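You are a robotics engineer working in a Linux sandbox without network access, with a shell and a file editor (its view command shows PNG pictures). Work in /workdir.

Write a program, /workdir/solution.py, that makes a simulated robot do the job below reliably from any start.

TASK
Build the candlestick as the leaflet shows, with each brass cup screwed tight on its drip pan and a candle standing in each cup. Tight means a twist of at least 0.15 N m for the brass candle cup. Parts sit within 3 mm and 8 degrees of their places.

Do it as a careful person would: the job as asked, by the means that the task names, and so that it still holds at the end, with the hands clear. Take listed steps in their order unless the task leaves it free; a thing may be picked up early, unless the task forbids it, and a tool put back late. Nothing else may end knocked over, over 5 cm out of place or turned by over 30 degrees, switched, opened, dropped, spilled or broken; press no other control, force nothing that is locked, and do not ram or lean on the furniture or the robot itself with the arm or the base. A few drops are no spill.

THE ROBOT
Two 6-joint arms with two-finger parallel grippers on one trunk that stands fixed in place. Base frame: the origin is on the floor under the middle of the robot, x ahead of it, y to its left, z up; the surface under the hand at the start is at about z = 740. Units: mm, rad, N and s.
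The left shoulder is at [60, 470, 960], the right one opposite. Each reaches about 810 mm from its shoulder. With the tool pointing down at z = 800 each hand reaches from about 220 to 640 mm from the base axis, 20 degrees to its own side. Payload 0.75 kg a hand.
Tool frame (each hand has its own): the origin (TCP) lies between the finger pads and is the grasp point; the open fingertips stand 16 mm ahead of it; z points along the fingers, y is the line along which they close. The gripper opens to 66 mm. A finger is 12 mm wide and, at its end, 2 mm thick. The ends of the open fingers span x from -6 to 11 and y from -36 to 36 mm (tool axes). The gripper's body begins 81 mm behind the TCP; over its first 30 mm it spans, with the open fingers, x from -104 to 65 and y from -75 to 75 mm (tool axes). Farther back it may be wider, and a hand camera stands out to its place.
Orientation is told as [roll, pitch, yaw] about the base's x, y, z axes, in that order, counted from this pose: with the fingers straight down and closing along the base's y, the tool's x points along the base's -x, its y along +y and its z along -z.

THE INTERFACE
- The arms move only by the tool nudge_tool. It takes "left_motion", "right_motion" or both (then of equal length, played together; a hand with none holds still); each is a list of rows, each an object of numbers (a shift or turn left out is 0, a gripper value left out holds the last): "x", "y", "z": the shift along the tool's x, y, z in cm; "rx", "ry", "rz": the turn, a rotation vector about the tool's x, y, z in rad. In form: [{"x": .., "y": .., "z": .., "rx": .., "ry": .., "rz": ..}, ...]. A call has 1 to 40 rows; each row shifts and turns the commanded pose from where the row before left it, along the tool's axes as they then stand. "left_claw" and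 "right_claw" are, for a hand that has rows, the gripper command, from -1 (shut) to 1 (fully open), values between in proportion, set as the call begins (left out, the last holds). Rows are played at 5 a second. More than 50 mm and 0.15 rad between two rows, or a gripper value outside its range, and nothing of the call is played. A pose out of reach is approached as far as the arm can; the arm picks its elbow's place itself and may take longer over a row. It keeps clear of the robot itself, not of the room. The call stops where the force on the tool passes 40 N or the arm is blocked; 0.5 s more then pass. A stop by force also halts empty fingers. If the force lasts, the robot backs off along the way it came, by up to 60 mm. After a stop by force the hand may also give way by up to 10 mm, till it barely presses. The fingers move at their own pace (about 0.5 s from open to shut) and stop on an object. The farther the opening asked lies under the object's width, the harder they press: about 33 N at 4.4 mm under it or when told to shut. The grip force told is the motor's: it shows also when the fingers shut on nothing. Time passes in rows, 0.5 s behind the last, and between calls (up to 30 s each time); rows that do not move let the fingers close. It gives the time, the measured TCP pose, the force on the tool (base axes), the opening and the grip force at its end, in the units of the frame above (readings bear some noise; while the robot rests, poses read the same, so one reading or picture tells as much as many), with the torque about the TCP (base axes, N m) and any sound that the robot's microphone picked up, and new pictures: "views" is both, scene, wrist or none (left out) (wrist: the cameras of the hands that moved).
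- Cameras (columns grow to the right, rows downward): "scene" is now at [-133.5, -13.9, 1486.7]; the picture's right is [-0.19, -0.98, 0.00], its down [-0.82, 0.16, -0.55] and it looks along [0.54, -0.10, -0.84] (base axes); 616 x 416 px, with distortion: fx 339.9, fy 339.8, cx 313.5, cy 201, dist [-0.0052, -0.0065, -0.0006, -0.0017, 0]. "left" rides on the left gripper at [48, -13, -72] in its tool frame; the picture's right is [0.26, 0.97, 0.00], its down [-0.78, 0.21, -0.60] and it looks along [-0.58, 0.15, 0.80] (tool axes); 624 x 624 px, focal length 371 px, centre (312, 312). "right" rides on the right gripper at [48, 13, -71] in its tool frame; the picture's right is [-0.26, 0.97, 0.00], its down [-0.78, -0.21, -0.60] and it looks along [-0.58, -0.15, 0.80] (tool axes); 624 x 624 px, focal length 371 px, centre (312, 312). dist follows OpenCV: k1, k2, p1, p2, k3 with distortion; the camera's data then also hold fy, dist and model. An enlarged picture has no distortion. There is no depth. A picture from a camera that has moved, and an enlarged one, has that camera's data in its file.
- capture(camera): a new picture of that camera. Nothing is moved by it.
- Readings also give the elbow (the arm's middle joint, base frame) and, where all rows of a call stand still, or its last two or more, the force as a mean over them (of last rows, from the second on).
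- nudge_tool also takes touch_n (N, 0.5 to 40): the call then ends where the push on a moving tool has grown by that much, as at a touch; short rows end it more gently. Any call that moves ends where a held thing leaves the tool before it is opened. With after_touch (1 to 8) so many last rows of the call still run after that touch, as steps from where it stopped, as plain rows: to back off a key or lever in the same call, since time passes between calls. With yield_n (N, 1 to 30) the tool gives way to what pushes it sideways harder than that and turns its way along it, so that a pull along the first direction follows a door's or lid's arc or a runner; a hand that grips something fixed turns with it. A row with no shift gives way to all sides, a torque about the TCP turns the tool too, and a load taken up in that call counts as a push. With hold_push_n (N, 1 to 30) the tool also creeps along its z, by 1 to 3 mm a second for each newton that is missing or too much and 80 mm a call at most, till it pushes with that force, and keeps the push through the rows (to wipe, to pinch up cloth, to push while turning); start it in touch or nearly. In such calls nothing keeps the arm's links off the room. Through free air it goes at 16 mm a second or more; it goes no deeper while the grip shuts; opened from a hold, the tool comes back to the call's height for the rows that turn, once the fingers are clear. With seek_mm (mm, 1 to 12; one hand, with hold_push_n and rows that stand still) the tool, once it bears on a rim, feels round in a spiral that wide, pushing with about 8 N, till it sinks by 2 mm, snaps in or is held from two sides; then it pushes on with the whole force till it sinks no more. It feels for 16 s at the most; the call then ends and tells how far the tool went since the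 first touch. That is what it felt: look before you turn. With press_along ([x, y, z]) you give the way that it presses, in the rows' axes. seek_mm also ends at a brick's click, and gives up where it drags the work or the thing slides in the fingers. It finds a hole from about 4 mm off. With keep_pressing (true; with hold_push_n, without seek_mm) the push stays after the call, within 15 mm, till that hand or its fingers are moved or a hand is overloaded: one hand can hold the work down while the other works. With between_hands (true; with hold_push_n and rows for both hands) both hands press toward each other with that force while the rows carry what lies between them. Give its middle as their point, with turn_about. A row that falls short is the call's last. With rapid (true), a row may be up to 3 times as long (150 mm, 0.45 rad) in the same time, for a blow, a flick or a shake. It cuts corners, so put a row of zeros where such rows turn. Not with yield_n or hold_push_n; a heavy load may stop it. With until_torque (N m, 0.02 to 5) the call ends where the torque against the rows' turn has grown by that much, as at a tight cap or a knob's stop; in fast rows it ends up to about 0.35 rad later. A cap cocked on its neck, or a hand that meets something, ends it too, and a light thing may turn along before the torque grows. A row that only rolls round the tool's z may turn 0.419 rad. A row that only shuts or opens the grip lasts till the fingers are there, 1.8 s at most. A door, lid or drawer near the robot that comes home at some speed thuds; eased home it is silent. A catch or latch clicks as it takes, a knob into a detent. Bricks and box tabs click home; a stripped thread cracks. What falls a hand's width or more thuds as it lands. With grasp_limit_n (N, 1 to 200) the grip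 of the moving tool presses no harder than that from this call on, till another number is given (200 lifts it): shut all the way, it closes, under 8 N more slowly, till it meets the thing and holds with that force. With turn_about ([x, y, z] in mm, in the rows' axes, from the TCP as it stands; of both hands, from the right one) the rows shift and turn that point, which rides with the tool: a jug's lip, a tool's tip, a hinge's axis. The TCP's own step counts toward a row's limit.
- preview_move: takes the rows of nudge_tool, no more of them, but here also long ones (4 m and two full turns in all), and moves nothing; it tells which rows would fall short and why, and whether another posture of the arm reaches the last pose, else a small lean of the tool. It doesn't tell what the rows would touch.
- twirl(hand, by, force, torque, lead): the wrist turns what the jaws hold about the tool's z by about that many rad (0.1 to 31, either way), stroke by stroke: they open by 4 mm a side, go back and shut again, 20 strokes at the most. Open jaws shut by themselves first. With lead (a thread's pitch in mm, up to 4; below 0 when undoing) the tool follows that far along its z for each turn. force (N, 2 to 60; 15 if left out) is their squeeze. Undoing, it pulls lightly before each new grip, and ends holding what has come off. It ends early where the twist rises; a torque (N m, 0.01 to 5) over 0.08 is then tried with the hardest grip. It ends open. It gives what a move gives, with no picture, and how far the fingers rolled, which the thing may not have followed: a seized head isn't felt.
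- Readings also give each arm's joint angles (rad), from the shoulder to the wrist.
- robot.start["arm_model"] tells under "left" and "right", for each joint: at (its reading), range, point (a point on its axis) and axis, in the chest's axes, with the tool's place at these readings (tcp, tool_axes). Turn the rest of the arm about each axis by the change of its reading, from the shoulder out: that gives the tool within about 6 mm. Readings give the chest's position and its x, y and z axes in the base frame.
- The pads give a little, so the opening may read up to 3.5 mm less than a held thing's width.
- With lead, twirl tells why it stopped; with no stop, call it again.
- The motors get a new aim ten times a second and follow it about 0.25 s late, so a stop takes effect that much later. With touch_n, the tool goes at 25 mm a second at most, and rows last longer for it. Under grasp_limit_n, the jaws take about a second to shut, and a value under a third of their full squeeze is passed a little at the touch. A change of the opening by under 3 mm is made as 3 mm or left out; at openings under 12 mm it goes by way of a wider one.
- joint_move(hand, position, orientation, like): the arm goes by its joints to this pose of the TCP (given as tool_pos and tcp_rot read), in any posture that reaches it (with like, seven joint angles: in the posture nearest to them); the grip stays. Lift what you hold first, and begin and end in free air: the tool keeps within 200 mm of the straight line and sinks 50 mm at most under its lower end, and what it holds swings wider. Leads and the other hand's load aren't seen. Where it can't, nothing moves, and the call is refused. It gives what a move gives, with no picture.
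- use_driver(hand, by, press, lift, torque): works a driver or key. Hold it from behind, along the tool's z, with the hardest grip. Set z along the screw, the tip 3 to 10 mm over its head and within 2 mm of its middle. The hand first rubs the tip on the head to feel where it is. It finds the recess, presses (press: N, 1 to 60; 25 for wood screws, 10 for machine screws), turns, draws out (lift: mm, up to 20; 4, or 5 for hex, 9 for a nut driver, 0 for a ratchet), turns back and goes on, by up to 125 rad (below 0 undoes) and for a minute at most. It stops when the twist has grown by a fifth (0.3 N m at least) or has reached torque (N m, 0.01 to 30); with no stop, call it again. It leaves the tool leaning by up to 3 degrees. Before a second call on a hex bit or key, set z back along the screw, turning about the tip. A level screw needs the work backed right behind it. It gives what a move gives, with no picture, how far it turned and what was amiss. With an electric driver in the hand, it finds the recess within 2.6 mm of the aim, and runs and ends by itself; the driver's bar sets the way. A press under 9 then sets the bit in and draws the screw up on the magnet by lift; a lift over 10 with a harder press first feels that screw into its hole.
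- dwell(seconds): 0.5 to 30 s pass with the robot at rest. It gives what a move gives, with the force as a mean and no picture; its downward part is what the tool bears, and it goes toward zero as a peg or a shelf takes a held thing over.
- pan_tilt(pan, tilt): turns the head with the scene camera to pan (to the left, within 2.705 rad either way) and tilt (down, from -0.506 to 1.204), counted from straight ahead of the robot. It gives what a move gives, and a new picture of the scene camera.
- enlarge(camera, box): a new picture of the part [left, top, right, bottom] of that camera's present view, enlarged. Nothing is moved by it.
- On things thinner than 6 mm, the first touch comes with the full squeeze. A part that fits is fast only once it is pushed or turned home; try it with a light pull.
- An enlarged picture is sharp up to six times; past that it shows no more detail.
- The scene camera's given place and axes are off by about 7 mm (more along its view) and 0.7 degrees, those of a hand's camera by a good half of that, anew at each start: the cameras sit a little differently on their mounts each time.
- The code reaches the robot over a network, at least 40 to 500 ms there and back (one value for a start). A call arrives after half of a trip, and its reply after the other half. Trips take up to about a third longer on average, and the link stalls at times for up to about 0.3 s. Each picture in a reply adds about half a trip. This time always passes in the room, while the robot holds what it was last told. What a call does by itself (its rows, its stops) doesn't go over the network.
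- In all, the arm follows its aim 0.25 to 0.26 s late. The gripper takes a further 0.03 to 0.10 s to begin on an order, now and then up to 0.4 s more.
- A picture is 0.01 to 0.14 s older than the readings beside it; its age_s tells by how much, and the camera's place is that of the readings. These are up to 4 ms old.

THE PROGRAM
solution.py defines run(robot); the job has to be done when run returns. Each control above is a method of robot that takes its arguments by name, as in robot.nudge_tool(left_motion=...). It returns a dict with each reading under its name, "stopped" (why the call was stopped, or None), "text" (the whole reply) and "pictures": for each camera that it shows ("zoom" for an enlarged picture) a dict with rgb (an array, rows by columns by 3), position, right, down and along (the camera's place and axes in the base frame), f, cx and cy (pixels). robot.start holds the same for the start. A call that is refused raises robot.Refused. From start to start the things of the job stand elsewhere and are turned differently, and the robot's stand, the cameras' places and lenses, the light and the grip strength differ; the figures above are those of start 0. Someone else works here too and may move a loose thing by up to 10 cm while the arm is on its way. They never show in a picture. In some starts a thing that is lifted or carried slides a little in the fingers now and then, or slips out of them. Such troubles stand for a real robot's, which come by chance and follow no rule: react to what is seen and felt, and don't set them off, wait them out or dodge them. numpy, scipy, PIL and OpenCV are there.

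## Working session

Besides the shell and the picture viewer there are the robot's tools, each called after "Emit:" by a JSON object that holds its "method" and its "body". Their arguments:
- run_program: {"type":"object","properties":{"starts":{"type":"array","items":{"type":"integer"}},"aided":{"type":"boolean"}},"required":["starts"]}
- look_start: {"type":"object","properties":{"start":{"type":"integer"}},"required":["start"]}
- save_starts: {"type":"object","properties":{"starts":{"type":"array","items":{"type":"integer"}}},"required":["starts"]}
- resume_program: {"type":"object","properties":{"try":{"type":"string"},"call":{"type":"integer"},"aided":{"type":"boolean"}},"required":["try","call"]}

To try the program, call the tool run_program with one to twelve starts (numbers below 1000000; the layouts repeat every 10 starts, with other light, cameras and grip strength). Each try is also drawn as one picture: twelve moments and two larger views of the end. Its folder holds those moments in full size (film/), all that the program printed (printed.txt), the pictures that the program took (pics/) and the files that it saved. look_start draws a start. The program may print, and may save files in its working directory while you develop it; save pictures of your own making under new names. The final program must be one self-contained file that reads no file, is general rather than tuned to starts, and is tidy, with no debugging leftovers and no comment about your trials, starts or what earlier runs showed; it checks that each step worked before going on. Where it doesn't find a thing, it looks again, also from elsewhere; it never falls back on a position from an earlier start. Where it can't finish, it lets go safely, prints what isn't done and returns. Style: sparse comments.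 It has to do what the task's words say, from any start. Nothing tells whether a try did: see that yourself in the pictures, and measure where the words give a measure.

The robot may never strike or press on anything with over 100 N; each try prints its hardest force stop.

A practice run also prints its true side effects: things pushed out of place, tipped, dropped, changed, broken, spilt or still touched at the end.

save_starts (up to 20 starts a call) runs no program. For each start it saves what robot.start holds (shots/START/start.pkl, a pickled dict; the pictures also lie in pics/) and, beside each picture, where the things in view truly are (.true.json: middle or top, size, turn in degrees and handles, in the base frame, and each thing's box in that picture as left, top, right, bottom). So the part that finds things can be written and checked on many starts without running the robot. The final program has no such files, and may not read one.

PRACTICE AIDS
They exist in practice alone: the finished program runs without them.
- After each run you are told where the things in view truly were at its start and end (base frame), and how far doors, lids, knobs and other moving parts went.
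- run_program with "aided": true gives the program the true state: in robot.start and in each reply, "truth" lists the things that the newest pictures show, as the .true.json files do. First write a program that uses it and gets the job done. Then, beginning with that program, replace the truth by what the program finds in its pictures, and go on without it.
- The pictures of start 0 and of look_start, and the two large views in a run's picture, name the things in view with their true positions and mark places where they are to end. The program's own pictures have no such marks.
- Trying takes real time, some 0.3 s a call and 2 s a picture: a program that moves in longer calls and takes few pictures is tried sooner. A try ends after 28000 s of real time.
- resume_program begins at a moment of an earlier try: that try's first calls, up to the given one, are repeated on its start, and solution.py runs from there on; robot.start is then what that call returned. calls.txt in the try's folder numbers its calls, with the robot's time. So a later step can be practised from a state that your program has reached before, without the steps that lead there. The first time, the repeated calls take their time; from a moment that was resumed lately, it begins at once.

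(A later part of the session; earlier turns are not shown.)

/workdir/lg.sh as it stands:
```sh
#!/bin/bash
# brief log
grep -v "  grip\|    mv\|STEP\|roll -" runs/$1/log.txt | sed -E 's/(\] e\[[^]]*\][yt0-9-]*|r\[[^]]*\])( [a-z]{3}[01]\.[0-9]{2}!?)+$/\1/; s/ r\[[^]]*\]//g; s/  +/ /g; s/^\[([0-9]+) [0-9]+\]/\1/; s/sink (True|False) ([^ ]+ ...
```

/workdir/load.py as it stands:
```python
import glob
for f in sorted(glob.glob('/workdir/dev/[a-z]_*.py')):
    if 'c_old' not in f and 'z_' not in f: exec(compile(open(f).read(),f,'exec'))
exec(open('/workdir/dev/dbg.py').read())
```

```bash
cd /workdir/dev; cat h_plan.py i_eyes.py
```

```text
# ---------------------------------------------------------------- room around the gripper

# Boxes in the tool frame: x from, x to, half width (for the fingers: beyond their inner face), z from, z to.
FINGERS = np.array([(-8.5, 7, 5.5, 6, 16), (-12.5, 9.5, 10.5, -6, 6), (-18, 13, 17, -22, -6), (-24, 17, 25, -40, -22),
                    (-31, 21, 32, -80, -40)])
BODY = np.array([(-33, 30, 76, -106, -78), (-108, -30, 28, -140, -95), (26, 64, 30, -100, -64), (-42, 42, 42, -245, -100)])
PLATFORM_FRONT, PLATFORM_TOP = 160.0, 845.0
NOTHING = np.zeros((0, 4))


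def box_gap(G, boxes, spheres):
    """For each tool frame, the least distance between the boxes and the spheres."""
    low, high = G[:, :3, 3].min(0) - (260, 260, 90), G[:, :3, 3].max(0) + (260, 260, 300)
    spheres = spheres[((spheres[:, :3] > low) & (spheres[:, :3] < high)).all(1)].astype(np.float32)
    if not len(spheres):
        return np.full(len(G), 99.0)
    G = G.astype(np.float32)
    x, y, z = (G[:, :3, :3].transpose(0, 2, 1) @ (spheres[:, :3].T - G[:, :3, 3:])).transpose(1, 0, 2)
    y, least = np.abs(y), np.float32(1e6)
    for x0, x1, half, z0, z1 in boxes.astype(np.float32):
        least = np.minimum(least, (x - np.clip(x, x0, x1)) ** 2 + np.maximum(y - half, 0) ** 2 + (z - np.clip(z, z0, z1)) ** 2)
    return (np.sqrt(least) - spheres[:, 3]).min(1).astype(float)


def room(hand, q, opening, spheres, between=NOTHING, load=NOTHING):
    """Least clearance at each posture; `between` may lie between the fingers, `load` rides in the tool frame."""
    G = hand.pose(q)
    boxes = np.vstack([FINGERS + (0, 0, opening / 2, 0, 0), BODY])
    corners = np.array([(x, s * b[2], z, 1) for b in boxes[2:] for x in b[:2] for s in (1, -1) for z in b[3:]])
    X = G[:, :3] @ corners.T
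    gaps = [box_gap(G, boxes, spheres), box_gap(G, BODY, between), 1.5 * (X[:, 2].min(1) - TABLE),
            np.maximum(X[:, 0] - PLATFORM_FRONT, X[:, 2] - PLATFORM_TOP).min(1)]
    elbow, wrist, _ = links(hand.name, q + hand.linkage.bias[:6])
    tall = np.vstack([spheres, between])
    tall = tall[tall[:, 2] + tall[:, 3] > min(wrist[:, 2].min(), elbow[:, 2].min()) - 80]
    if len(tall):
        along, offset = (elbow - wrist)[:, None] / FORE, tall[:, :3] - wrist[:, None]
        offset = offset - along * np.clip((offset * along).sum(2, keepdims=True), 0, FORE)
        gaps.append((np.linalg.norm(offset, axis=2) - tall[:, 3] - 45).min(1))
    if len(load):
        for_each = [np.c_[apply(T, load[:, :3]), load[:, 3]] for T in G]
        gaps.append([min(gap(L, spheres[np.abs(spheres[:, :3] - L[0, :3]).max(1) < 190]), (L[:, 2] - L[:, 3]).min() - TABLE + 8) for L in for_each])
    return np.min(gaps, 0)


def raised(hand, T, level):
    """The tool frame lifted to that height, and drawn in where the arm is too short."""
    T = shifted(T, UP * max(level - T[2, 3], 0))
    w = T[:3, 3] - WRIST * T[:3, 2] - SHOULDER[hand.name]
    excess = norm(w[:2]) - np.sqrt(max(592 ** 2 - w[2] ** 2, 1e4))
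    return shifted(T, -max(excess, 0) * unit(w * (1, 1, 0))) if T[2, 3] <= level + 1 else T


def route(hand, goal, opening, spheres, load=NOTHING):
    """The lowest joint path to the goal that keeps clear of the spheres."""
    start, end, best = hand.T, hand.solve(goal), (-1e9, None)
    for level in (0, 835, 865, 900, 940, 990, 1050, 1110):
        if 0 < level < min(start[2, 3], goal[2, 3]) + 5:
            continue
        up = hand.line(start, raised(hand, start, level)) if level else [hand.q]
        down = hand.line(goal, raised(hand, goal, level))[::-1] if level else [end]
        path = np.vstack([hand.q, up, np.linspace(up[-1], down[0], int(np.abs(up[-1] - down[0]).max() / 0.035) + 2), down, end])
        X = hand.pose(path)[:, :3, 3]
        gaps = room(hand, path, opening, spheres, load=load)
        needed = np.minimum.reduce([np.full(len(X), 20.0), gaps[0] - 2 + 0.25 * np.linalg.norm(X - X[0], axis=1),
                                    gaps[-1] - 2 + 0.25 * np.linalg.norm(X - X[-1], axis=1)])
        spare = min((gaps - needed).min(), 200 * (leeway(path).min() - min(leeway(path[[0, -1]]).min(), 0) + 0.06))
        if spare >= 0:
            return path
        best = max(best, (spare, path), key=lambda b: b[0])
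    if best[0] < -9:
        raise Trouble("no free way for the %s hand" % hand.name)
    return best[1]


class Ground:
    """Where the table is bare, and spheres over whatever else stands on it, from the scene camera's view."""
    STEP = 14.0

    def __init__(self, view, colours, bodies):
        covered = view.silhouette(bodies)
        bare = cv2.morphologyEx(colours.bare.astype(np.uint8), cv2.MORPH_OPEN, np.ones((3, 3), np.uint8))
        _, labels, sizes, _ = cv2.connectedComponentsWithStats(bare, connectivity=4)
        self.top = np.zeros_like(bare)
        cv2.fillConvexPoly(self.top, cv2.convexHull(cv2.findNonZero(np.uint8(labels == 1 + sizes[1:, 4].argmax()))), 1)
        bright = colours.light > 1.24
        near = cv2.dilate(covered, np.ones((7, 7), np.uint8)) | cv2.dilate(covered, np.ones((19, 19), np.uint8)) & ~(colours.coloured | bright)
        inner = cv2.erode(self.top, np.ones((13, 13), np.uint8)) > 0
        clutter = (near == 0) & (bare == 0) & (inner | bright | colours.coloured & (colours.light > 0.6))
        clutter = cv2.morphologyEx(np.uint8(clutter), cv2.MORPH_OPEN, np.ones((5, 5), np.uint8))
        self.clutter = cv2.morphologyEx(clutter, cv2.MORPH_CLOSE, np.ones((9, 9), np.uint8))
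        self.bright = cv2.morphologyEx(np.uint8(bright & (clutter > 0)), cv2.MORPH_CLOSE, np.ones((45, 45), np.uint8))
        self.view = View(self.top[..., None], view.f, *view.c, view.T)
        self.cells = np.stack(np.meshgrid(*[np.arange(a, b, self.STEP) for a, b in BENCH.T], [TABLE], indexing="ij"), -1)[:, :, 0]
        self.refresh(view.T)

    def marked(self, mask, X):
        uv = np.clip(np.round(self.view.project(X)).astype(int), 0, (self.view.w - 1, self.view.h - 1))
        return mask[uv[..., 1], uv[..., 0]] > 0

    def refresh(self, camera):
        self.view.T = camera
        above = self.cells[:, :, None] + UP * np.array([2, 8, 14, 21, 28, 35])[:, None]
        height = 7 * np.cumprod(self.marked(self.clutter, above), 2).sum(2)
        tall = self.marked(self.bright, above).all(2) & (self.cells[..., 0] > 640) & self.marked(self.top, self.cells - (25, 0, 0))
        fronts = (tall & (np.cumsum(tall, 0) == 1))[:, ::2]
        low = self.cells[height > 0] + UP * (height[height > 0, None] - 7)
        high = [self.cells[:, ::2][fronts] + (26, 0, z) for z in range(20, 330, 36)]
        self.spheres = np.vstack([balls(low, 7), balls(np.vstack(high), 30)])

    def carries(self, X, radius):
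        rim = X[..., None, :] * (1, 1, 0) + ring(radius, TABLE, 12)
        return (self.marked(self.top, rim) & on_bench(rim)).all(-1)


# ---------------------------------------------------------------- grasps

class Grasps:
    """Tool frames in the part's own frame; grasps of one family differ only by a turn that leaves the part the same."""

    def __init__(self, kind, rest=UPRIGHT):
        height, ahead, self.width, lines = kind.grip
        leans, heights = (0, 10, 20, 28, 36, 44, 50, 56), (height,)
        if kind is FOOT:
            leans, heights = (20, 28, 36, 44, 50), (60, 75, 90)
        if rest == LYING:
            leans, ahead = (44, 50, 56, 62, 75, 90, 105, 120), max(ahead, 19.8 - kind.side)
        self.opening = min(self.width + 17, 66) if kind is not FOOT else 36
        table = np.array([(yaw, s * lean, z) for z in heights for lean in leans for s in ((1, -1) if lean else (1,)) for yaw in lines], float)
        R = turns(2, np.radians(table[:, 0])) @ turns(1, np.radians(table[:, 1])) @ DOWNWARD
        G = frames(UP * table[:, 2:] - ahead * R[..., 2], R)
        clear = box_gap(G, BODY, kind.spheres) > 5
        self.G, self.table = G[clear], table[clear]

    def families(self, symmetry):
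        keys = np.c_[self.table[:, 0] % (360 / symmetry) if symmetry else 0 * self.table[:, 0], self.table[:, 1:]]
        return np.unique(keys, axis=0, return_inverse=True)[1].ravel()


def rate(hand, G, opening, spheres, hover, between=NOTHING, wanted=True, most_tilt=1.1):
    """Cost of working at each tool frame, coming from `hover` away; infinite where it can't be done."""
    cost = np.full(len(G), np.inf)
    tilt = np.arccos(np.clip(-G[:, 2, 2], -1, 1))
    index = np.flatnonzero(wanted & (tilt < most_tilt) & (np.abs(G[:, 2, 1]) < 0.2))
    G, tilt = G[index], tilt[index]
    q, above = hand.solve(G), hand.solve(frames(G[:, :3, 3] + np.broadcast_to(hover, (len(cost), 3))[index], G[:, :3, :3]))
    spare = np.minimum(leeway(q), leeway(above))
    ok = (spare > 0) & (np.abs(q - above).max(1) < 0.8)
    if ok.any():
        gaps = room(hand, np.vstack([q[ok], above[ok]]), opening, spheres, between).reshape(2, -1).min(0)
        glance = np.arccos(np.clip(0.58 * G[ok, 2, 0] - 0.8 * G[ok, 2, 2], -1, 1))
        cost[index[ok]] = np.where(gaps > 2.5, (tilt[ok] / 0.7) ** 2 + 2 * np.maximum(glance - 0.65, 0) ** 2 + 0.04 / (spare[ok] + 0.03)
                                   + (9 / np.maximum(gaps, 2.5)) ** 1.5, np.inf)
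    return cost


def best_pair(first, second, families):
    total = first[:, None] + np.where(families[:, None] == families, second, np.inf)
    i, j = np.unravel_index(total.argmin(), total.shape)
    return total[i, j], i, j

# ---------------------------------------------------------------- keeping track of the parts

class Eyes:
    """Holds the belief about the parts and feeds it from the cameras."""

    def __init__(self, robot):
        self.robot, self.belief = robot, Belief()
        self.hands = [Hand(robot, self.belief, name) for name in HANDS]
        self.parts = [Part(self.belief, kind) for kind in KINDS for _ in range(kind.count)]
        self.foot = self.parts[0]
        self.scene = self.ground = None

    def of_kind(self, kind):
        return [p for p in self.parts if p.kind is kind]

    def obstacles(self, *but):
        return np.vstack([self.ground.spheres] + [p.spheres for p in self.parts if p.known and p not in but])

    def bodies(self, viewer, *but):
        camera = inv(viewer.T)
        bodies = [(p.kind.shape, camera @ p.T) for p in self.parts if p.known and p not in but]
        for hand in self.hands:
            if viewer is hand.camera:
                bodies += [(blades(hand.width), camera @ hand.T), (roots(hand.width), camera @ hand.T)]
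        return [(shape, T) for shape, T in bodies if shape.stuff == BLACK or apply(T, shape.middle)[2] > 10]

    def overview(self):
        """The whole work area, stitched from enlarged pictures of the scene camera."""
        if self.scene is None:
            self.wide = View.of(self.robot.pan_tilt(pan=0.0, tilt=0.88)["pictures"]["scene"])
            self.scene = Node(self.belief, None, self.wide.T, variances(8, 8, 14, 0.014, 0.014, 0.014))
        wide, pics = self.wide, []
        for near, far in ((BENCH[0, 0] - 15, 470), (440, BENCH[1, 0] + 50)):
            uv = wide.project([(x, y, TABLE) for x in (near, far) for y in BENCH[:, 1]])
            low, high = np.maximum(uv.min(0), 0), np.minimum(uv.max(0), (wide.w, wide.h))
            edges = np.linspace(low[0], high[0], 4)
            for left, right in zip(edges, edges[1:]):
                box = [max(int(left) - 3, 0), int(low[1]), min(int(right) + 3, wide.w), int(high[1])]
                pics.append(self.robot.enlarge(camera="scene", box=box)["pictures"]["zoom"])
        view = View.stitched(pics, 1100)
        view.T = self.scene.T
        return view

    def picture(self, hand):
        pic = hand.reply.get("pictures", {}).pop(hand.name, None) or self.robot.capture(camera=hand.name)["pictures"][hand.name]
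        view = View.of(pic)
        view.T = hand.camera.T
        return view

    def adopt(self, view, viewer, rests=None, region=BENCH, colours=None):
        """Looks in the picture for the parts whose place is not known."""
        lost = [p for p in self.parts if not p.known]
        wanted = {p.kind: (sum(o.kind is p.kind for o in lost), rests or (LYING if p.kind is CUP else UPRIGHT,)) for p in lost}
        fingers = [b for b in self.bodies(viewer) if b[0].stuff == BLACK]
        found = detect(view, wanted, [(p.kind, p.T) for p in self.parts if p.known], fingers, region, colours) if lost else []
        for sighting in found:
            part = next(p for p in self.of_kind(sighting.kind) if not p.known)
            part.lay(sighting.T, 40, 0.3)
            part.turn_known = False
            self.belief.fuse(viewer, part, sighting.fit, model_noise(view, part.kind.shape, sighting.fit.T))
        view.T = viewer.T

    def blur(self, view, shape, T, S):
        """How far off in pixels the outline may be, as a whole and at its ends."""
        sight = T[:3, :3].T @ apply(T, shape.middle)
        J = (np.eye(3) - np.outer(unit(sight), unit(sight))) @ np.c_[np.eye(3), np.cross(np.eye(3), shape.middle).T]
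        ends = shape.radius * np.sqrt(np.trace(S[3:, 3:]) + unit(sight) @ S[:3, :3] @ unit(sight) / norm(sight) ** 2)
        return np.sqrt(np.linalg.eigvalsh(J @ S @ J.T)[-1]) * view.f / norm(sight), ends * view.f / norm(sight)

    def measure(self, view, viewer, part, doubt=None, least=0.5):
        """Fits the part where it is expected, give or take `doubt`; tells the fit, and believes a good one."""
        shape = part.kind.shape
        T, _, S = self.belief.between(viewer, part)
        hiding = overlapping(view, shape, T, self.bodies(viewer, part))
        noise, extra = model_noise(view, shape, T), np.zeros((6, 6)) if doubt is None else doubt
        starts = [T]
        if part.kind.symmetry == 4 and not part.turn_known and part.parent is None and view.f > 1.6 * norm(T[:3, 3]):
            starts, extra = [T @ frame(R=rot_z(a)) for a in (0, 0.26, -0.26, 0.52, -0.52, 0.78)], extra + variances(0, 0, 0, 0, 0, 0.2)
        whole, ends = self.blur(view, shape, T, S + extra)
        reach = float(np.clip(3 + ends, 4, 9))
        fits = [fit_edges(view, [(shape, np.eye(4))], start, np.linalg.inv(S + extra + noise), hiding,
                          min(3 * whole, 70) if whole > 1.7 else 0, (reach, 0.7 * reach, 3, 2)) for start in starts]
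        fit = max(fits, key=lambda f: f.share)
        if fit.share >= least and fit.count >= 18:
            part.loosen(extra)
            fit.believed = self.belief.fuse(viewer, part, fit, noise, 40)
            part.turn_known |= len(starts) > 1 and fit.believed
        view.T = viewer.T
        return fit

    def in_view(self, view, farthest):
        camera, seen = inv(view.T), []
        for p in self.parts:
            P = apply(camera, p.middle)
            if p.known and P[2] > 20 and norm(P) < farthest + p.kind.shape.radius:
                if view.inside(view.pixel(P), -0.5 * p.kind.shape.radius * view.f / P[2]):
                    seen.append((norm(P) - p.kind.shape.radius, p))
        return [p for _, p in sorted(seen, key=lambda s: s[0])]

    def orient(self, view, viewer):
        """Puts the camera right by all loose parts at once, while its own place is too vague for single fits."""
        parts = [p for p in self.in_view(view, 520) if p.parent is None]
        if not parts:
            return
        anchor = min(parts, key=lambda p: norm(view.project(p.middle) - view.c))
        T, _, S = self.belief.between(viewer, anchor)
        whole, _ = self.blur(view, anchor.kind.shape, T, S)
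        if whole > 7 and len(parts) > 2:
            group = [(p.kind.shape, inv(anchor.T) @ p.T) for p in parts]
            fingers = [b for b in self.bodies(viewer) if b[0].stuff == BLACK]
            fit = max((fit_edges(view, group, frame(R=rot_z(roll)) @ T, np.linalg.inv(S + variances(2, 2, 2, 0.01, 0.01, 0.01)), fingers,
                                 min(3 * whole, 75), (14, 10, 7, 5, 4, 3)) for roll in (0, -0.05, 0.05)), key=lambda f: f.count)
            if fit.share > 0.25:
                self.belief.fuse(viewer, anchor, fit, variances(2, 2, 2, 0.008, 0.008, 0.008))
                view.T = viewer.T

    def look(self, hand, *sought):
        """Updates what the hand's camera sees; true if all the sought parts are found."""
        view = self.picture(hand)
        self.orient(view, hand.camera)
        others = [p for p in self.in_view(view, 380) if p not in sought and p is not hand.held][:7]
        fits = {p: self.measure(view, hand.camera, p, least=0.5 if p in sought else 0.6) for p in list(sought) + others}
        for part in sought:
            for shift, turn in ((2, 0.06), (6, 0.2)):
                if not fits[part].believed or fits[part].share < 0.7:
                    lean = turn if part.parent else 0.003
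                    doubt = in_own_axes(part.local, (shift, shift, shift if part.parent else 0.2, lean, lean, turn))
                    again = self.measure(view, hand.camera, part, doubt, max(0.55, fits[part].share + 0.1))
                    fits[part] = again if again.believed else fits[part]
        self.view, self.fits = view, fits
        return all(fits[p].believed for p in sought)

    def check_fingers(self, hand, view):
        """Finds where the camera sits on the hand from the fingers' outline."""
        T = inv(hand.camera.local)
        fit = max((fit_edges(view, [(blades(hand.width), np.eye(4))], shifted(T, (0, 0, dz)), spread(8, 8, 8, 0.005, 0.005, 0.005),
                             [(roots(hand.width), shifted(T, (0, 0, dz)))], 40, (16, 10, 6, 4, 3, 2)) for dz in (-10, -3, 4, 11)),
                  key=lambda f: f.share)
        good = fit.share > 0.75 and self.belief.fuse(hand.camera, hand.tool, fit, variances(0.2, 0.2, 0.3, 0.002, 0.002, 0.002))
        view.T = hand.camera.T
        return good
```

```bash
cd /workdir/dev; cat d_edges.py e_find.py
```

```text
# ---------------------------------------------------------------- pictures and edge fitting

class View:
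    """A picture as brightness and yellowness, with the lens and the camera's frame."""

    def __init__(self, rgb, f, cx, cy, T):
        self.rgb, self.f, self.c, self.T = rgb, f, np.array([cx, cy]), T
        self.h, self.w = rgb.shape[:2]
        self._layers = None

    @classmethod
    def of(cls, pic):
        T = frame(pic["position"], np.stack([pic["right"], pic["down"], pic["along"]], 1))
        T[:3, :3] = Rotation.from_matrix(T[:3, :3]).as_matrix()
        return cls(np.ascontiguousarray(pic["rgb"][..., :3]), pic["f"], pic["cx"] - 0.5, pic["cy"] - 0.5, T)

    @classmethod
    def stitched(cls, pics, f):
        tiles = [cls.of(pic) for pic in pics]
        low = np.min([-v.c / v.f for v in tiles], 0)
        size = ((np.max([([v.w, v.h] - v.c) / v.f for v in tiles], 0) - low) * f).astype(int)
        rgb = np.zeros((size[1], size[0], 3), np.uint8)
        for v in tiles:
            M = np.c_[np.eye(2) * f / v.f, -f * (low + v.c / v.f)]
            cv2.warpAffine(v.rgb, M, tuple(size), rgb, cv2.INTER_LINEAR, cv2.BORDER_TRANSPARENT)
        return cls(rgb, f, *(-low * f), tiles[0].T)

    @property
    def layers(self):
        if self._layers is None:
            c = cv2.GaussianBlur(self.rgb.astype(np.float32), (0, 0), 0.7)
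            self._layers = cv2.transform(c, np.float32([[0.33, 0.42, 0.25], [0.6, 0.4, -1.0]]))
        return self._layers

    def pixel(self, P):
        return self.c + self.f * P[..., :2] / np.maximum(P[..., 2:], 5.0)

    def project(self, X):
        return self.pixel(apply(inv(self.T), X))

    def ray(self, uv):
        d = (np.asarray(uv, float) - self.c) / self.f
        return np.concatenate([d, np.ones(d.shape[:-1] + (1,))], -1) @ self.T[:3, :3].T

    def on_plane(self, uv, z):
        d = self.ray(uv)
        return self.T[:3, 3] + d * (z - self.T[2, 3]) / d[..., 2:]

    def inside(self, uv, rim=3):
        return (uv[..., 0] > rim) & (uv[..., 0] < self.w - 1 - rim) & (uv[..., 1] > rim) & (uv[..., 1] < self.h - 1 - rim)

    def silhouette(self, bodies, scale=1.0, corner=(0, 0), size=None):
        mask = np.zeros(size or (round(self.h * scale), round(self.w * scale)), np.uint8)
        for shape, T in bodies:
            P = apply(T, shape.V)
            uv = np.round(np.clip((self.pixel(P) + 0.5) * scale - 0.5 - corner, -9000, 9000) * 8).astype(np.int32)
            for a, b, stuff in shape.pieces:
                if P[a:b, 2].min() > 5 or stuff == BLACK:
                    cv2.fillConvexPoly(mask, cv2.convexHull(uv[a:b]), 1, cv2.LINE_8, 3)
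        return mask

    def sample(self, uv, image=None):
        uv = np.asarray(uv, np.float32)
        image = self.layers if image is None else image
        out = cv2.remap(image, uv.reshape(len(uv), -1, 2), None, cv2.INTER_LINEAR, borderMode=cv2.BORDER_REPLICATE)
        return out.reshape(uv.shape[:-1] + image.shape[2:])


class Outline:
    """Points on the visible edges of bodies (shape, frame in the camera); the first `count` bodies give points."""

    def __init__(self, view, bodies, count, step=5.0, margin=2.0):
        polygons, halves = [], {}
        for k, (shape, T) in enumerate(bodies):
            P = apply(T, shape.V)
            uv = view.pixel(P)
            first = len(polygons)
            for a, b, stuff in shape.pieces:
                ok = P[a:b, 2].min() > 5 or stuff == BLACK
                hull = a + cv2.convexHull(uv[a:b].astype(np.float32), returnPoints=False)[:, 0]
                polygons.append((k, hull, uv[hull], stuff, norm(P[a:b].mean(0)), -1, ok))
            eye = inv(T)[:3, 3]
            for a, b, piece, side, half, finest in shape.loops if k < count else ():
                middle = shape.V[a:b].mean(0)
                sight = eye - middle
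                if side * sight[2] > 0.25 * norm(sight) and polygons[first + piece][6] and view.f > finest * norm(sight):
                    loop = np.arange(a, b)
                    if cv2.contourArea(uv[loop].astype(np.float32), True) < 0:
                        loop = loop[::-1]
                    halves[len(polygons)] = half * (shape.V[loop] - middle) @ sight >= 0
                    polygons.append((k, loop, uv[loop], LINE, 0.0, first + piece, True))
        self.label = np.full((view.h, view.w), -1, np.int16)
        for i in sorted(range(len(polygons)), key=lambda i: -polygons[i][4]):
            if polygons[i][5] < 0 and polygons[i][6]:
                corners = np.round(np.clip(polygons[i][2], -9000, 9000) * 8).astype(np.int32)
                cv2.fillConvexPoly(self.label, corners, i, cv2.LINE_8, 3)
        rows = []
        for i, (k, index, uv, stuff, _, host, ok) in enumerate(polygons):
            if k >= count or not ok:
                continue
            side = np.roll(uv, -1, 0) - uv
            size = np.maximum(np.hypot(*side.T), 1e-6)
            arc = np.r_[0, np.cumsum(size)]
            s = np.arange(step / 2, min(arc[-1], 4000), step)
            j = np.searchsorted(arc, s) - 1
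            if i in halves:
                s, j = s[halves[i][j]], j[halves[i][j]]
            mix = (s - arc[j]) / size[j]
            rows.append(np.c_[uv[j] + side[j] * mix[:, None], side[j, 1] / size[j], -side[j, 0] / size[j],
                              index[j], np.roll(index, -1)[j], mix, np.full((len(s), 4), (k, stuff, i, host))])
        rows = np.vstack(rows) if rows else np.zeros((0, 11))
        rows = rows[view.inside(rows[:, :2], margin + 3)]
        stuffs = np.array([p[3] for p in polygons] + [-1])
        owners = np.array([p[0] for p in polygons] + [-1])

        def label_at(offset):
            at = np.round(rows[:, :2] + offset * rows[:, 2:4]).astype(int)
            return self.label[at[:, 1], at[:, 0]]

        inner, outer, rim = label_at(-1.5), label_at(margin), label_at(0.9)
        body, stuff, piece, host = rows[:, 7:].T.astype(int)
        shown = (owners[inner] == body) & (stuffs[inner] == stuff) & (label_at(0) >= 0)
        behind = np.array([p[4] for p in polygons] + [1e9])
        dark = np.isin(stuffs, (IRON, BLACK))
        clear = lambda j: (j < 0) | ((behind[j] > behind[piece]) & (stuffs[j] != stuff) & ~(dark[j] & dark[piece]))
        keep = np.where(host < 0, shown & clear(outer) & (clear(rim) | (rim == piece)), (inner == host) & (outer == host))
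        if bodies[0][0].stuff == IRON and len(rows):
            light, yellow = view.sample(rows[:, :2] - 2 * rows[:, 2:4]).T
            keep &= yellow < 0.55 * (light + 10)
        rows = rows[keep]
        self.owner = owners
        self.uv, self.normal = rows[:, :2], rows[:, 2:4]
        self.a, self.b, self.mix = rows[:, 4].astype(int), rows[:, 5].astype(int), rows[:, 6:7]
        self.body, self.stuff = rows[:, 7].astype(int), rows[:, 8].astype(int)
        self.X = np.zeros((len(rows), 3))
        for k in range(count):
            m = self.body == k
            V = bodies[k][0].V
            self.X[m] = V[self.a[m]] * (1 - self.mix[m]) + V[self.b[m]] * self.mix[m]


def edge_strength(inner, outer, stuff):
    """How well the step from the inner to the outer colour suits an edge of that stuff."""
    level = 0.5 * (inner[..., 0] + outer[..., 0]) + 25
    light = (outer[..., 0] - inner[..., 0]) / level
    yellow = (inner[..., 1] - outer[..., 1]) / level
    stuff = stuff.reshape((-1,) + (1,) * (light.ndim - 1))
    dark = np.hypot(np.maximum(light, -0.35 * light), 0.8 * np.minimum(yellow, 0))
    gold = np.hypot(np.maximum(yellow, 0), 0.35 * light)
    return np.where((stuff == BRASS) | (stuff == WAX), gold,
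                    np.where((stuff == LINE) | (stuff == STEEL), np.hypot(light, 0.7 * yellow), dark))


def best_shift(view, line, reach):
    """The shift of the whole outline, in pixels, that puts it on edges, and how well it does."""
    pick = np.unique(np.linspace(0, len(line.uv) - 1, 140).astype(int))
    stride = max(1.5, reach / 20)
    grid = np.arange(-reach, reach + 0.1, stride)
    shifts = np.stack(np.meshgrid(grid, grid), -1).reshape(-1, 2)
    shifts = shifts[np.hypot(*shifts.T) <= reach]
    at = line.uv[pick, None] + shifts
    off = line.normal[pick, None] * max(1.5, 0.8 * stride)
    strength = edge_strength(view.sample(at - off), view.sample(at + off), line.stuff[pick])
    score = (strength / (strength + 0.15) * view.inside(at)).mean(0) * (1 - 0.12 * (shifts ** 2).sum(1) / reach ** 2)
    return shifts[np.argmax(score)], float(score.max())


def find_edges(view, line, reach):
    """For each outline point: how far along its normal the edge lies, and a weight."""
    steps = np.arange(-int(reach) - 2, int(reach) + 3)
    at = line.uv[:, None] + line.normal[:, None] * steps[:, None]
    side = line.normal[:, None, ::-1] * [-1.3, 1.3]
    strip = (view.sample(at - side) + view.sample(at) + view.sample(at + side)) / 3
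    strength = edge_strength(strip[:, :-2], strip[:, 2:], line.stuff)
    slope = np.linalg.norm((strip[:, 2:] - strip[:, :-2]) * np.float32([1, 0.7]), axis=2)
    peak = (slope[:, 1:-1] >= slope[:, :-2]) & (slope[:, 1:-1] >= slope[:, 2:])
    merit = strength[:, 1:-1] / (strength[:, 1:-1] + 0.25) * peak * np.exp(-0.5 * (steps[2:-2] / (0.7 * reach)) ** 2)
    j = merit.argmax(1) + 1
    i = np.arange(len(j))
    before, here, after = slope[i, j - 1], slope[i, j], slope[i, j + 1]
    offset = steps[j + 1] + np.clip(0.5 * (before - after) / np.minimum(before - 2 * here + after, -1e-6), -0.5, 0.5)
    weight = np.clip((strength[i, j] - 0.035) / 0.12, 0, 1) * peak[i, j - 1]
    return offset, weight


def edge_rows(view, line, frames):
    """Change of each point's normal offset with a small move (shift, turn) of its body in its own axes."""
    J = np.zeros((len(line.uv), 6))
    for k, T in enumerate(frames):
        m = line.body == k
        P = apply(T, line.X[m])
        n = line.normal[m]
        g = view.f / P[:, 2:] * np.c_[n, -(n * P[:, :2]).sum(1) / P[:, 2]] @ T[:3, :3]
        J[m] = np.c_[g, np.cross(line.X[m], g)]
    return J


class Fit:
    """Frame T of a rigid group in the camera; H and v say what the edges alone tell about a small move from it."""

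    def __init__(self, T, H, v, count, points):
        self.T, self.H, self.v, self.count, self.points = T, H, v, count, points
        self.share, self.believed = count / max(points, 1), False


def fit_edges(view, group, T, prior, hiding=(), search=0.0, reaches=(7, 5, 3, 2.5, 2)):
    """Fits a group [(shape, frame in the group)] whose frame in the camera is near T; prior is a 6 x 6 information matrix."""
    start = T

    def outline(T):
        return Outline(view, [(s, T @ F) for s, F in group] + list(hiding), len(group), step)

    size = max(norm(apply(F, s.middle)) * 0.3 + s.radius for s, F in group) * view.f / max(T[2, 3], 40)
    step = float(np.clip(size / 18, 2.5, 7))
    grain = float(np.clip(0.35 * view.f / norm(T[:3, 3]), 1, 1.7)) if group[0][0].stuff != BLACK else 1.0
    for index, reach in enumerate(((None,) if search else ()) + tuple(reaches)):
        line = outline(T)
        if len(line.uv) < 10:
            return Fit(start, np.zeros((6, 6)), np.zeros(6), 0, 0)
        for k, (_, F) in enumerate(group):
            line.X[line.body == k] = apply(F, line.X[line.body == k])
        line.body[:] = 0
        J = edge_rows(view, line, [T])
        if reach is None:
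            offset = line.normal @ best_shift(view, line, search)[0]
            weight, reach = np.ones(len(offset)), 1e3
        else:
            reach *= grain
            offset, weight = find_edges(view, line, reach)
        moved, move = untwist(inv(start) @ T), np.zeros(6)
        noise = max(0.6, 0.3 * min(reach, 6)) * np.sqrt(max(1.0, len(offset) / 40))
        for scale in (1.0, 0.5, 0.35, 0.35):
            w = weight / (1 + ((offset - J @ move) / (scale * reach)) ** 2) ** 2 / noise ** 2
            H, v = (J.T * w) @ J, (J.T * w) @ offset
            move = np.linalg.solve(H + prior, v - prior @ moved)
        T = T @ twist(move)
    good = (np.abs(offset - J @ move) < grain) & (weight > 0.3)
    return Fit(T, H, v - H @ move, int(good.sum()), len(good))


def spread(*sigmas):
    return np.diag(1 / np.array(sigmas, float) ** 2)

# ---------------------------------------------------------------- finding parts on the table

BENCH = np.array([[190.0, -520.0], [830.0, 620.0]])
UPRIGHT, LYING, UPSIDE_DOWN = range(3)


def on_bench(X, rim=0.0):
    return ((X[..., :2] > BENCH[0] + rim) & (X[..., :2] < BENCH[1] - rim)).all(-1)


def resting(kind, rest, xy=(0, 0), yaw=0.0):
    """Frame of a part that rests on the table with its middle over xy."""
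    R = rot_z(yaw) @ (np.eye(3), rot_x(-np.pi / 2), rot_x(np.pi))[rest]
    middle = R @ kind.shape.middle
    z = kind.side - middle[2] if rest == LYING else -(kind.shape.V @ R[2]).min()
    return frame((xy[0] - middle[0], xy[1] - middle[1], TABLE + z), R)


def rest_of(T):
    return UPRIGHT if T[2, 2] > 0.7 else UPSIDE_DOWN if T[2, 2] < -0.7 else LYING


def in_own_axes(T, sigmas):
    """Covariance of a small move of T, given sigmas along and about the axes that T is told in."""
    R = np.kron(np.eye(2), T[:3, :3])
    return R.T @ np.diag(np.square(sigmas)) @ R


class Colours:
    """Maps of how dark, how yellow and how much like the bare table each pixel is."""

    def __init__(self, view):
        rgb = cv2.GaussianBlur(view.rgb, (0, 0), 0.8).astype(np.float32)
        light, yellow, red = cv2.split(cv2.transform(rgb, np.float32([[0.33, 0.42, 0.25], [0.6, 0.4, -1], [1, -1, 0]])))
        yellow, red = yellow / (light + 10), red / (light + 10)
        uv = np.stack(np.meshgrid(np.arange(0, view.w, 6), np.arange(0, view.h, 6)), -1)
        top = on_bench(view.on_plane(uv, TABLE), 70) & (view.ray(uv)[..., 2] < 0) & (light[::6, ::6] > 45)
        level, tint, flush = np.log(light[::6, ::6] + 1), yellow[::6, ::6], red[::6, ::6]
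        top |= top.sum() < 50
        grey = top & (tint < np.percentile(tint[top], 40) + 0.08)
        x, y = uv[..., 0] / view.w - 0.5, uv[..., 1] / view.h - 0.5
        terms = np.stack([x * 0 + 1, x, y, x * x, x * y, y * y], -1)
        base = np.full(level.shape, np.percentile(level[grey], 60))
        for band in (0.3, 0.22, 0.16):
            use = grey & (np.abs(level - base) < band)
            A = terms[use]
            base = terms @ np.linalg.solve(A.T @ A + np.diag([1e-6, 1, 1, 3, 3, 3]), A.T @ level[use])
        self.light = light / cv2.resize(np.exp(base).astype(np.float32), (view.w, view.h))
        yellow, red = yellow - np.median(tint[use]), red - np.median(flush[use])
        self.yellow = np.clip((yellow - 0.16) / 0.2, 0, 1)
        self.dark = np.clip((0.72 - self.light) / 0.25, 0, 1) * (1 - self.yellow)
        size = int(22 * view.f / max(view.T[2, 3] - TABLE, 150) * -view.T[2, 2]) // 2 * 2 + 1
        self.filled = cv2.morphologyEx(self.dark, cv2.MORPH_CLOSE, np.ones((size, size), np.uint8))
        self.coloured = (yellow > 0.2) | (np.abs(red) > 0.13)
        self.bare = ~self.coloured & (self.light > 0.62) & (self.light < 1.24)

    def of(self, kind):
        return self.filled if kind is PAN else self.dark if kind.shape.stuff == IRON else self.yellow


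def yaws_of(kind, rest):
    period = 2 * np.pi if rest == LYING else np.pi if kind.symmetry == 2 else 0
    steps = period * max(kind.shape.radius, 22) / 11
    return np.linspace(0, period, int(steps) + 1, endpoint=False)


def proposals(view, colour, kind, rests, taken, region):
    """Places where the part's silhouette fits the colour map: (score, frame), best first."""
    height = view.T[2, 3] - TABLE
    cell, scale = max(0.15 * height, 25.0), min(1.0, 0.55 * height / view.f)
    small = cv2.resize(colour * (1 - 0.6 * taken), None, fx=scale, fy=scale, interpolation=cv2.INTER_AREA)
    pad = 200
    small = cv2.copyMakeBorder(small, pad, pad, pad, pad, cv2.BORDER_CONSTANT)
    to_small = lambda X: (view.project(X) + 0.5) * scale - 0.5
    camera, found = inv(view.T), []
    for x in np.arange(region[0][0], region[1][0], cell) + cell / 2:
        for y in np.arange(region[0][1], region[1][1], cell) + cell / 2:
            for rest in rests:
                middle = apply(resting(kind, rest, (x, y)), kind.shape.middle)
                depth = apply(camera, middle)[2]
                if depth < 60 or not view.inside(view.project(middle), -20):
                    continue
                at = to_small(middle)
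                reach = np.ceil(np.abs(to_small(middle + square(cell + 8, 0)) - at).max(0)).astype(int)
                half = int(1.25 * kind.shape.radius * view.f * scale / depth) + 4
                corner = np.round(at).astype(int) - half
                low, high = corner - reach + pad, corner + reach + 2 * half + 1 + pad
                window = small[max(low[1], 0):high[1], max(low[0], 0):high[0]]
                if window.shape != tuple(high - low)[::-1] or window.sum() < 25:
                    continue
                for yaw in yaws_of(kind, rest):
                    T = resting(kind, rest, (x, y), yaw)
                    mask = view.silhouette([(kind.shape, camera @ T)], scale, corner, (2 * half + 1,) * 2)
                    if window.sum() < 0.4 * mask.sum():
                        break
                    rim = cv2.dilate(mask, np.ones((5, 5), np.uint8)) - mask
                    score = cv2.matchTemplate(window, np.float32(mask / mask.sum() - rim / rim.sum()), cv2.TM_CCORR)
                    for j, i in np.argwhere((score > 0.2) & (score == cv2.dilate(score, np.ones((7, 7), np.uint8)))):
                        X = view.on_plane((at + (i, j) - reach + 0.5) / scale - 0.5, middle[2])
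                        if np.abs(X - middle).max() < cell / 2 + 6:
                            found.append((float(score[j, i]), shifted(T, X - middle)))
    kept = []
    for score, T in sorted(found, key=lambda f: -f[0]):
        near = [K for _, K in kept if norm(apply(K, kind.shape.middle) - apply(T, kind.shape.middle)) < 14]
        if len(near) < 4 and not any(np.trace(K[:3, :3].T @ T[:3, :3]) > 2.97 for K in near):
            kept.append((score, T))
    return kept


def overlapping(view, shape, T, bodies):
    """Those of the bodies (in the camera's frame) that may touch the shape's outline in the picture."""
    P = apply(T, shape.middle)
    kept = []
    for other, F in bodies:
        Q = apply(F, other.middle)
        apart = np.arccos(np.clip(unit(P) @ unit(Q), -1, 1))
        if apart < 1.15 * (shape.radius / norm(P) + other.radius / norm(Q)) + 0.08 or other.stuff == BLACK:
            kept.append((other, F))
    return kept


def spheres_at(kind, T):
    return np.c_[apply(T, kind.spheres[:, :3]), kind.spheres[:, 3]]


def gap(A, B):
    """Smallest distance between two sets of spheres."""
    if not len(A) or not len(B):
        return 1e3
    return float((np.linalg.norm(A[:, None, :3] - B[:, :3], axis=2) - A[:, 3:] - B[:, 3]).min())


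class Sighting:
    """A proposal fitted to the edges; merit weighs edges met and colour covered."""

    def __init__(self, view, colours, kind, T, bodies):
        camera = inv(view.T)
        hiding = overlapping(view, kind.shape, camera @ T, bodies)
        turning = 0.25 if kind.symmetry or rest_of(T) == LYING else 0.01
        sight = np.r_[T[:3, :3].T @ (T[:3, 3] - view.T[:3, 3]) * 0.02, 0, 0, 0]
        prior = np.linalg.inv(in_own_axes(T, (5, 5, 1.5, 0.012, 0.012, turning)) + np.outer(sight, sight))
        spins = np.arange(4) * np.pi / 8 if kind.symmetry == 4 and rest_of(T) != LYING else (0,)
        reach = max(4.0, 6 * view.f / norm(apply(camera, T[:3, 3])))
        fits = [fit_edges(view, [(kind.shape, np.eye(4))], camera @ T @ frame(R=rot_z(spin)), prior, hiding,
                          1.4 * reach if kind.shape.stuff == IRON else 0, (reach, 0.7 * reach, 3, 2, 2)) for spin in spins]
        self.kind, self.fit = kind, max(fits, key=lambda f: f.share)
        T = view.T @ self.fit.T
        rest = rest_of(T)
        middle = apply(resting(kind, rest), kind.shape.middle)
        xy = view.on_plane(view.project(apply(T, kind.shape.middle)), middle[2])
        self.T = resting(kind, rest, xy, heading(T[:3, 0]))
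        line = Outline(view, [(kind.shape, self.fit.T)] + hiding, 1, 3)
        shown = (line.owner[line.label] == 0) & (line.label >= 0)
        if kind.shape.stuff == IRON:
            shown &= colours.yellow < 0.9
        self.fill = float(colours.of(kind)[shown].mean()) if shown.any() else 0.0
        self.seen = shown.sum() / max(view.silhouette([(kind.shape, self.fit.T)]).sum(), 1)
        self.merit = self.fit.share * min(1.0, self.fill / 0.7) * min(1.0, self.seen / 0.7) ** 0.5


def detect(view, wanted, known, hiding=(), region=BENCH, colours=None):
    """Finds the wanted parts {kind: (how many, rests)} beside the known ones [(kind, frame)]."""
    colours = colours or Colours(view)
    camera, known, found = inv(view.T), list(known), []
    bodies = lambda: [(kind.shape, camera @ T) for kind, T in known] + list(hiding)
    missing = lambda kind: wanted[kind][0] - sum(s.kind is kind for s in found)
    free = lambda kind, T: all(gap(spheres_at(kind, T), spheres_at(*k)) > -7 for k in known)
    for least in (0.72, 0.5):
        taken, sightings = view.silhouette(bodies()).astype(np.float32), []
        for kind, (_, rests) in wanted.items():
            if missing(kind):
                places = [T for _, T in proposals(view, colours.of(kind), kind, rests, taken, region) if free(kind, T)]
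                tries = (missing(kind) + 7) * min(4, sum(len(yaws_of(kind, rest)) for rest in rests))
                sightings += [Sighting(view, colours, kind, T, bodies()) for T in places[:tries]]
        for s in sorted(sightings, key=lambda s: -s.merit):
            if s.merit > least and missing(s.kind) and free(s.kind, s.T):
                found.append(s)
                known.append((s.kind, s.T))
    return found
```

```bash
cd /workdir; ls runs | tail -12; ./lg.sh 019_start0 220; cat mock.py
```

```text
008_start4
009_start4
010_start0
011_start0
012_start0
013_start0
014_start0
015_start0
016_start0
017_start0
018_start0
019_start0
453 PICK left cup rest 0 [450.5 58.7 757.2] tilt 0 q [-0.8 -0.4 0.7 0.1 1.2 -2.1]
455 look l cup0.89/126 d[ 0.1 -0.1 0.2] e[6.5 1.7 0.2]
460 sink True -1.2,1.8,7.5 .. -0.1,1.8,-2.6 -0.1,0.5,-2.8 Fz 1.7
462 SCREW [332. 62.9 818.3]
463 look l cup0.96/100 d[ 0.1 -0.9 0.3] e[7.6 0.4 1.3]t1 lon0.64!/7 d[-0.2 -0.3 0.3] e[7.7 1. 0.4]y0
465 look l cup1.00/104 d[ 0. -0.2 0.2] e[7.8 0.3 1.5] lon0.94/32 d[-0.1 0. 0.1] e[7.7 1.1 0.5]y0
468 sink True -1.4,-0.2,8.9 .. 0.0,-0.1,2.6 0.2,0.3,0.3 Fz 3.4
474 sink True 0.3,0.3,9.7 .. -0.2,0.4,1.2 0.1,1.1,-0.9 Fz 5.8
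475 roll 5.4 -> 2.69 M 0.04 
475 look l cup0.90/93 d[-0.1 0. 0.5] e[7.4 0.6 1. ]t2
475 height 1.4 lateral [-0.6 0.3]
477 look l cup0.97/128 d[-0.8 -0.4 0.1] e[7.5 0.6 1.2]t1
477 sink True -0.4,0.9,-9.2 Fz 1.4
479 roll 5.4 -> 2.69 M 0.04 
481 look l cup0.96/131 d[ 0.1 -0.2 -0. ] e[7.6 0.4 1.1]
482 sink True -1.1,0.9,-10.0 0.1,0.8,-10.3 Fz 1.9
484 roll 5.39 -> 2.69 M -0.0 
486 look l cup0.96/130 d[ 0.9 0.2 -1. ] e[7.5 0.6 1.2]
486 sink True -0.8,0.3,-9.6 Fz 0.2
488 roll 5.39 -> 2.68 M 0.03 
490 look l cup0.98/129 d[-0.1 0.1 -1.4] e[7.4 0.7 0.8]
492 sink True -1.0,1.2,-9.9 -1.0,1.0,-9.9 0.2,-0.3,-9.7 Fz 0.6
494 roll 5.4 -> 1.3 M -0.41 stopped in r
495 roll 0.09 -> 1.34 M 0.21 
496 roll 0.09 -> 1.43 M 0.29 
497 roll 0.09 -> 1.51 M 0.39 
499 look l cup0.84/121 d[3.6 1.6 0.7] e[7.8 1.2 1.7]
500 solution.py", line 1855, in step
 self.build([slot for slot in open_slots if slot.kind is open_slots[0].kind])
 ~~~~~~~~~~^^^^^^^^^^^^^^^^^^^^^^^^^^^^^^^^^^^^^^^^^^^^^^^^^^^^^^^^^^^^^^^^^^
 File "solution.py", line 1842, in build
 (self.screw_on if kind is CUP else self.fit_on)(hand, slot, spin)
 ~~~~~~~~~~~~~~~~~~~~~~~~~~~~~~~~~~~~~~~~~~~~~~~^^^^^^^^^^^^^^^^^^
 File "solution.py", line 1900, in g
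 r=f(self,*a,**k)
 File "solution.py", line 1541, in screw_on
 self.tighten(hand, slot)
 ~~~~~~~~~~~~^^^^^^^^^^^^
 File "solution.py", line 1568, in tighten
 self.settle(hand, part, slot, np.eye(3))
 ~~~~~~~~~~~^^^^^^^^^^^^^^^^^^^^^^^^^^^^^
 File "solution.py", line 1900, in g
 r=f(self,*a,**k)
 File "solution.py", line 1519, in settle
 raise Trouble("the %s does not sit in its place" % part.kind.name)
<run_path>.Trouble: the cup does not sit in its place

exec(open('/workdir/load.py').read())
import time, traceback, os
class R: pass
def follow(self,path,pace=1.0,opening=None,look=False,free=True):
    self.robot.t+=len(self.timed(path,pace))*0.2+1.1; self.linkage.q=np.array(path[-1])
    self.robot.worst=min(self.robot.worst,leeway(np.array(path)).min())
    if opening is not None: self.width=opening
Hand.follow=follow
def grip(self,opening,look=False):
    self.width=opening or self.robot.want; self.robot.t+=1.5; return self.width
Hand.grip=grip
def topview(job,text=''):
    img=np.full((330,570,3),255,np.uint8); P=lambda s:(int((620-s[1])/2),int((830-s[0])/2))
    for s in job.ground.spheres: cv2.circle(img,P(s),int(s[3]/2),(200,)*3 if s[3]<20 else (255,200,200),-1)
    if job.site is not None:
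        for s in job.planned_spheres(job.site,CANDLE): cv2.circle(img,P(s),int(s[3]/2),(200,255,200),-1)
    for p in job.parts:
        if p.known:
            for s in p.spheres: cv2.circle(img,P(s),max(1,int(s[3]/2)),{CANDLE:(0,200,255),CUP:(0,90,200) if rest_of(p.T) else (200,0,200),SPACER:(0,140,140)}.get(p.kind,(60,60,60)),-1)
    cv2.putText(img,text,(3,15),0,.5,(0,0,0)); return img
class Mock(Job):
    def look(self,hand,*s): return True
    def pick(self,hand,part,grasp,grasps):
        self.robot.want=grasps.width; G=part.T@grasp; self.note=f"{hand.name[0]}:{part.kind.name[:3]}{'~' if rest_of(part.T) else ''}({np.degrees(np.arccos(-G[2,2])):.0f}"
        return super().pick(hand,part,grasp,grasps)
    def let_go(self,hand,opening=None):
        self.log.append(self.note+f">{np.degrees(np.arccos(np.clip(-hand.T[2,2],-1,1))):.0f})"); return super().let_go(hand,opening)
    def screw_on(self,hand,slot,spin): self.robot.t+=90; self.fit_on(hand,slot,spin)
    def settle(self,*a): self.log[-1]+='*'; super().settle(*a)
    def search(self): raise Trouble('search')
def make(s,shift=None):
    r=R(); r.start=pickle.load(open(f'/workdir/shots/{s}/start.pkl','rb')); r.t=0; r.worst=9
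    job=Mock(r); job.log=[]
    d=pickle.load(open(f'/workdir/runs/006_start{s}/survey.pkl','rb')); v=View.stitched(d['tiles'][1:],1100)
    det=pickle.load(open(f'/tmp/det{s}.pkl','rb')); tf=[t for t in d['truth'] if 'foot' in t['name']][0]['centre']
    off=(np.array(tf)-[T for n,T in det if n=='foot'][0][:3,3])*(1,1,0)+(0 if shift is None else shift); v.T=shifted(v.T,off)
    job.scene=Node(job.belief,None,v.T,np.eye(6))
    for n,T in det: next(p for p in job.parts if p.kind.name==n and not p.known).lay(shifted(T,off),1,.01)
    job.ground=Ground(v,Colours(v),job.bodies(job.scene))
    for h in job.hands: h.linkage.q=h.solve(job.parking(h)); job.parked.add(h.name)
    return job
if __name__=='__main__':
    ims=[]
    for a in sys.argv[1:]:
        s=int(a); rng=np.random.default_rng(s); job=make(s%10,None if s<10 else rng.normal(0,10,3)*(1,1,0)); t0=time.time(); mid=None
        if s>=10:
            for h in job.hands: h.linkage.bias=rng.normal(0,1,9)*[.018,.004,.006,.05,.025,.045,4,4,2]
        try:
            job.choose_site(); first=topview(job,a)
            for i in range(70):
                if not job.step(): break
                if mid is None and job.slots[0].done: mid=topview(job)
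            res='OK' if i<69 else 'LOOP'
        except Trouble as e: res='FAIL '+str(e); first=first if job.site is not None else topview(job,a)
        print(s,res,len(job.log),'site',job.site[:2,3].round() if job.site is not None else None,f'cpu {time.time()-t0:.0f} sim {job.robot.t:.0f} lee {job.robot.worst:.2f}')
        if os.environ.get('V') or res!='OK': print('   ',' '.join(job.log))
        ims.append(np.hstack([first,topview(job) if mid is None else mid,topview(job)]))
    cv2.imwrite('m.png',np.vstack(ims[:5]))
```

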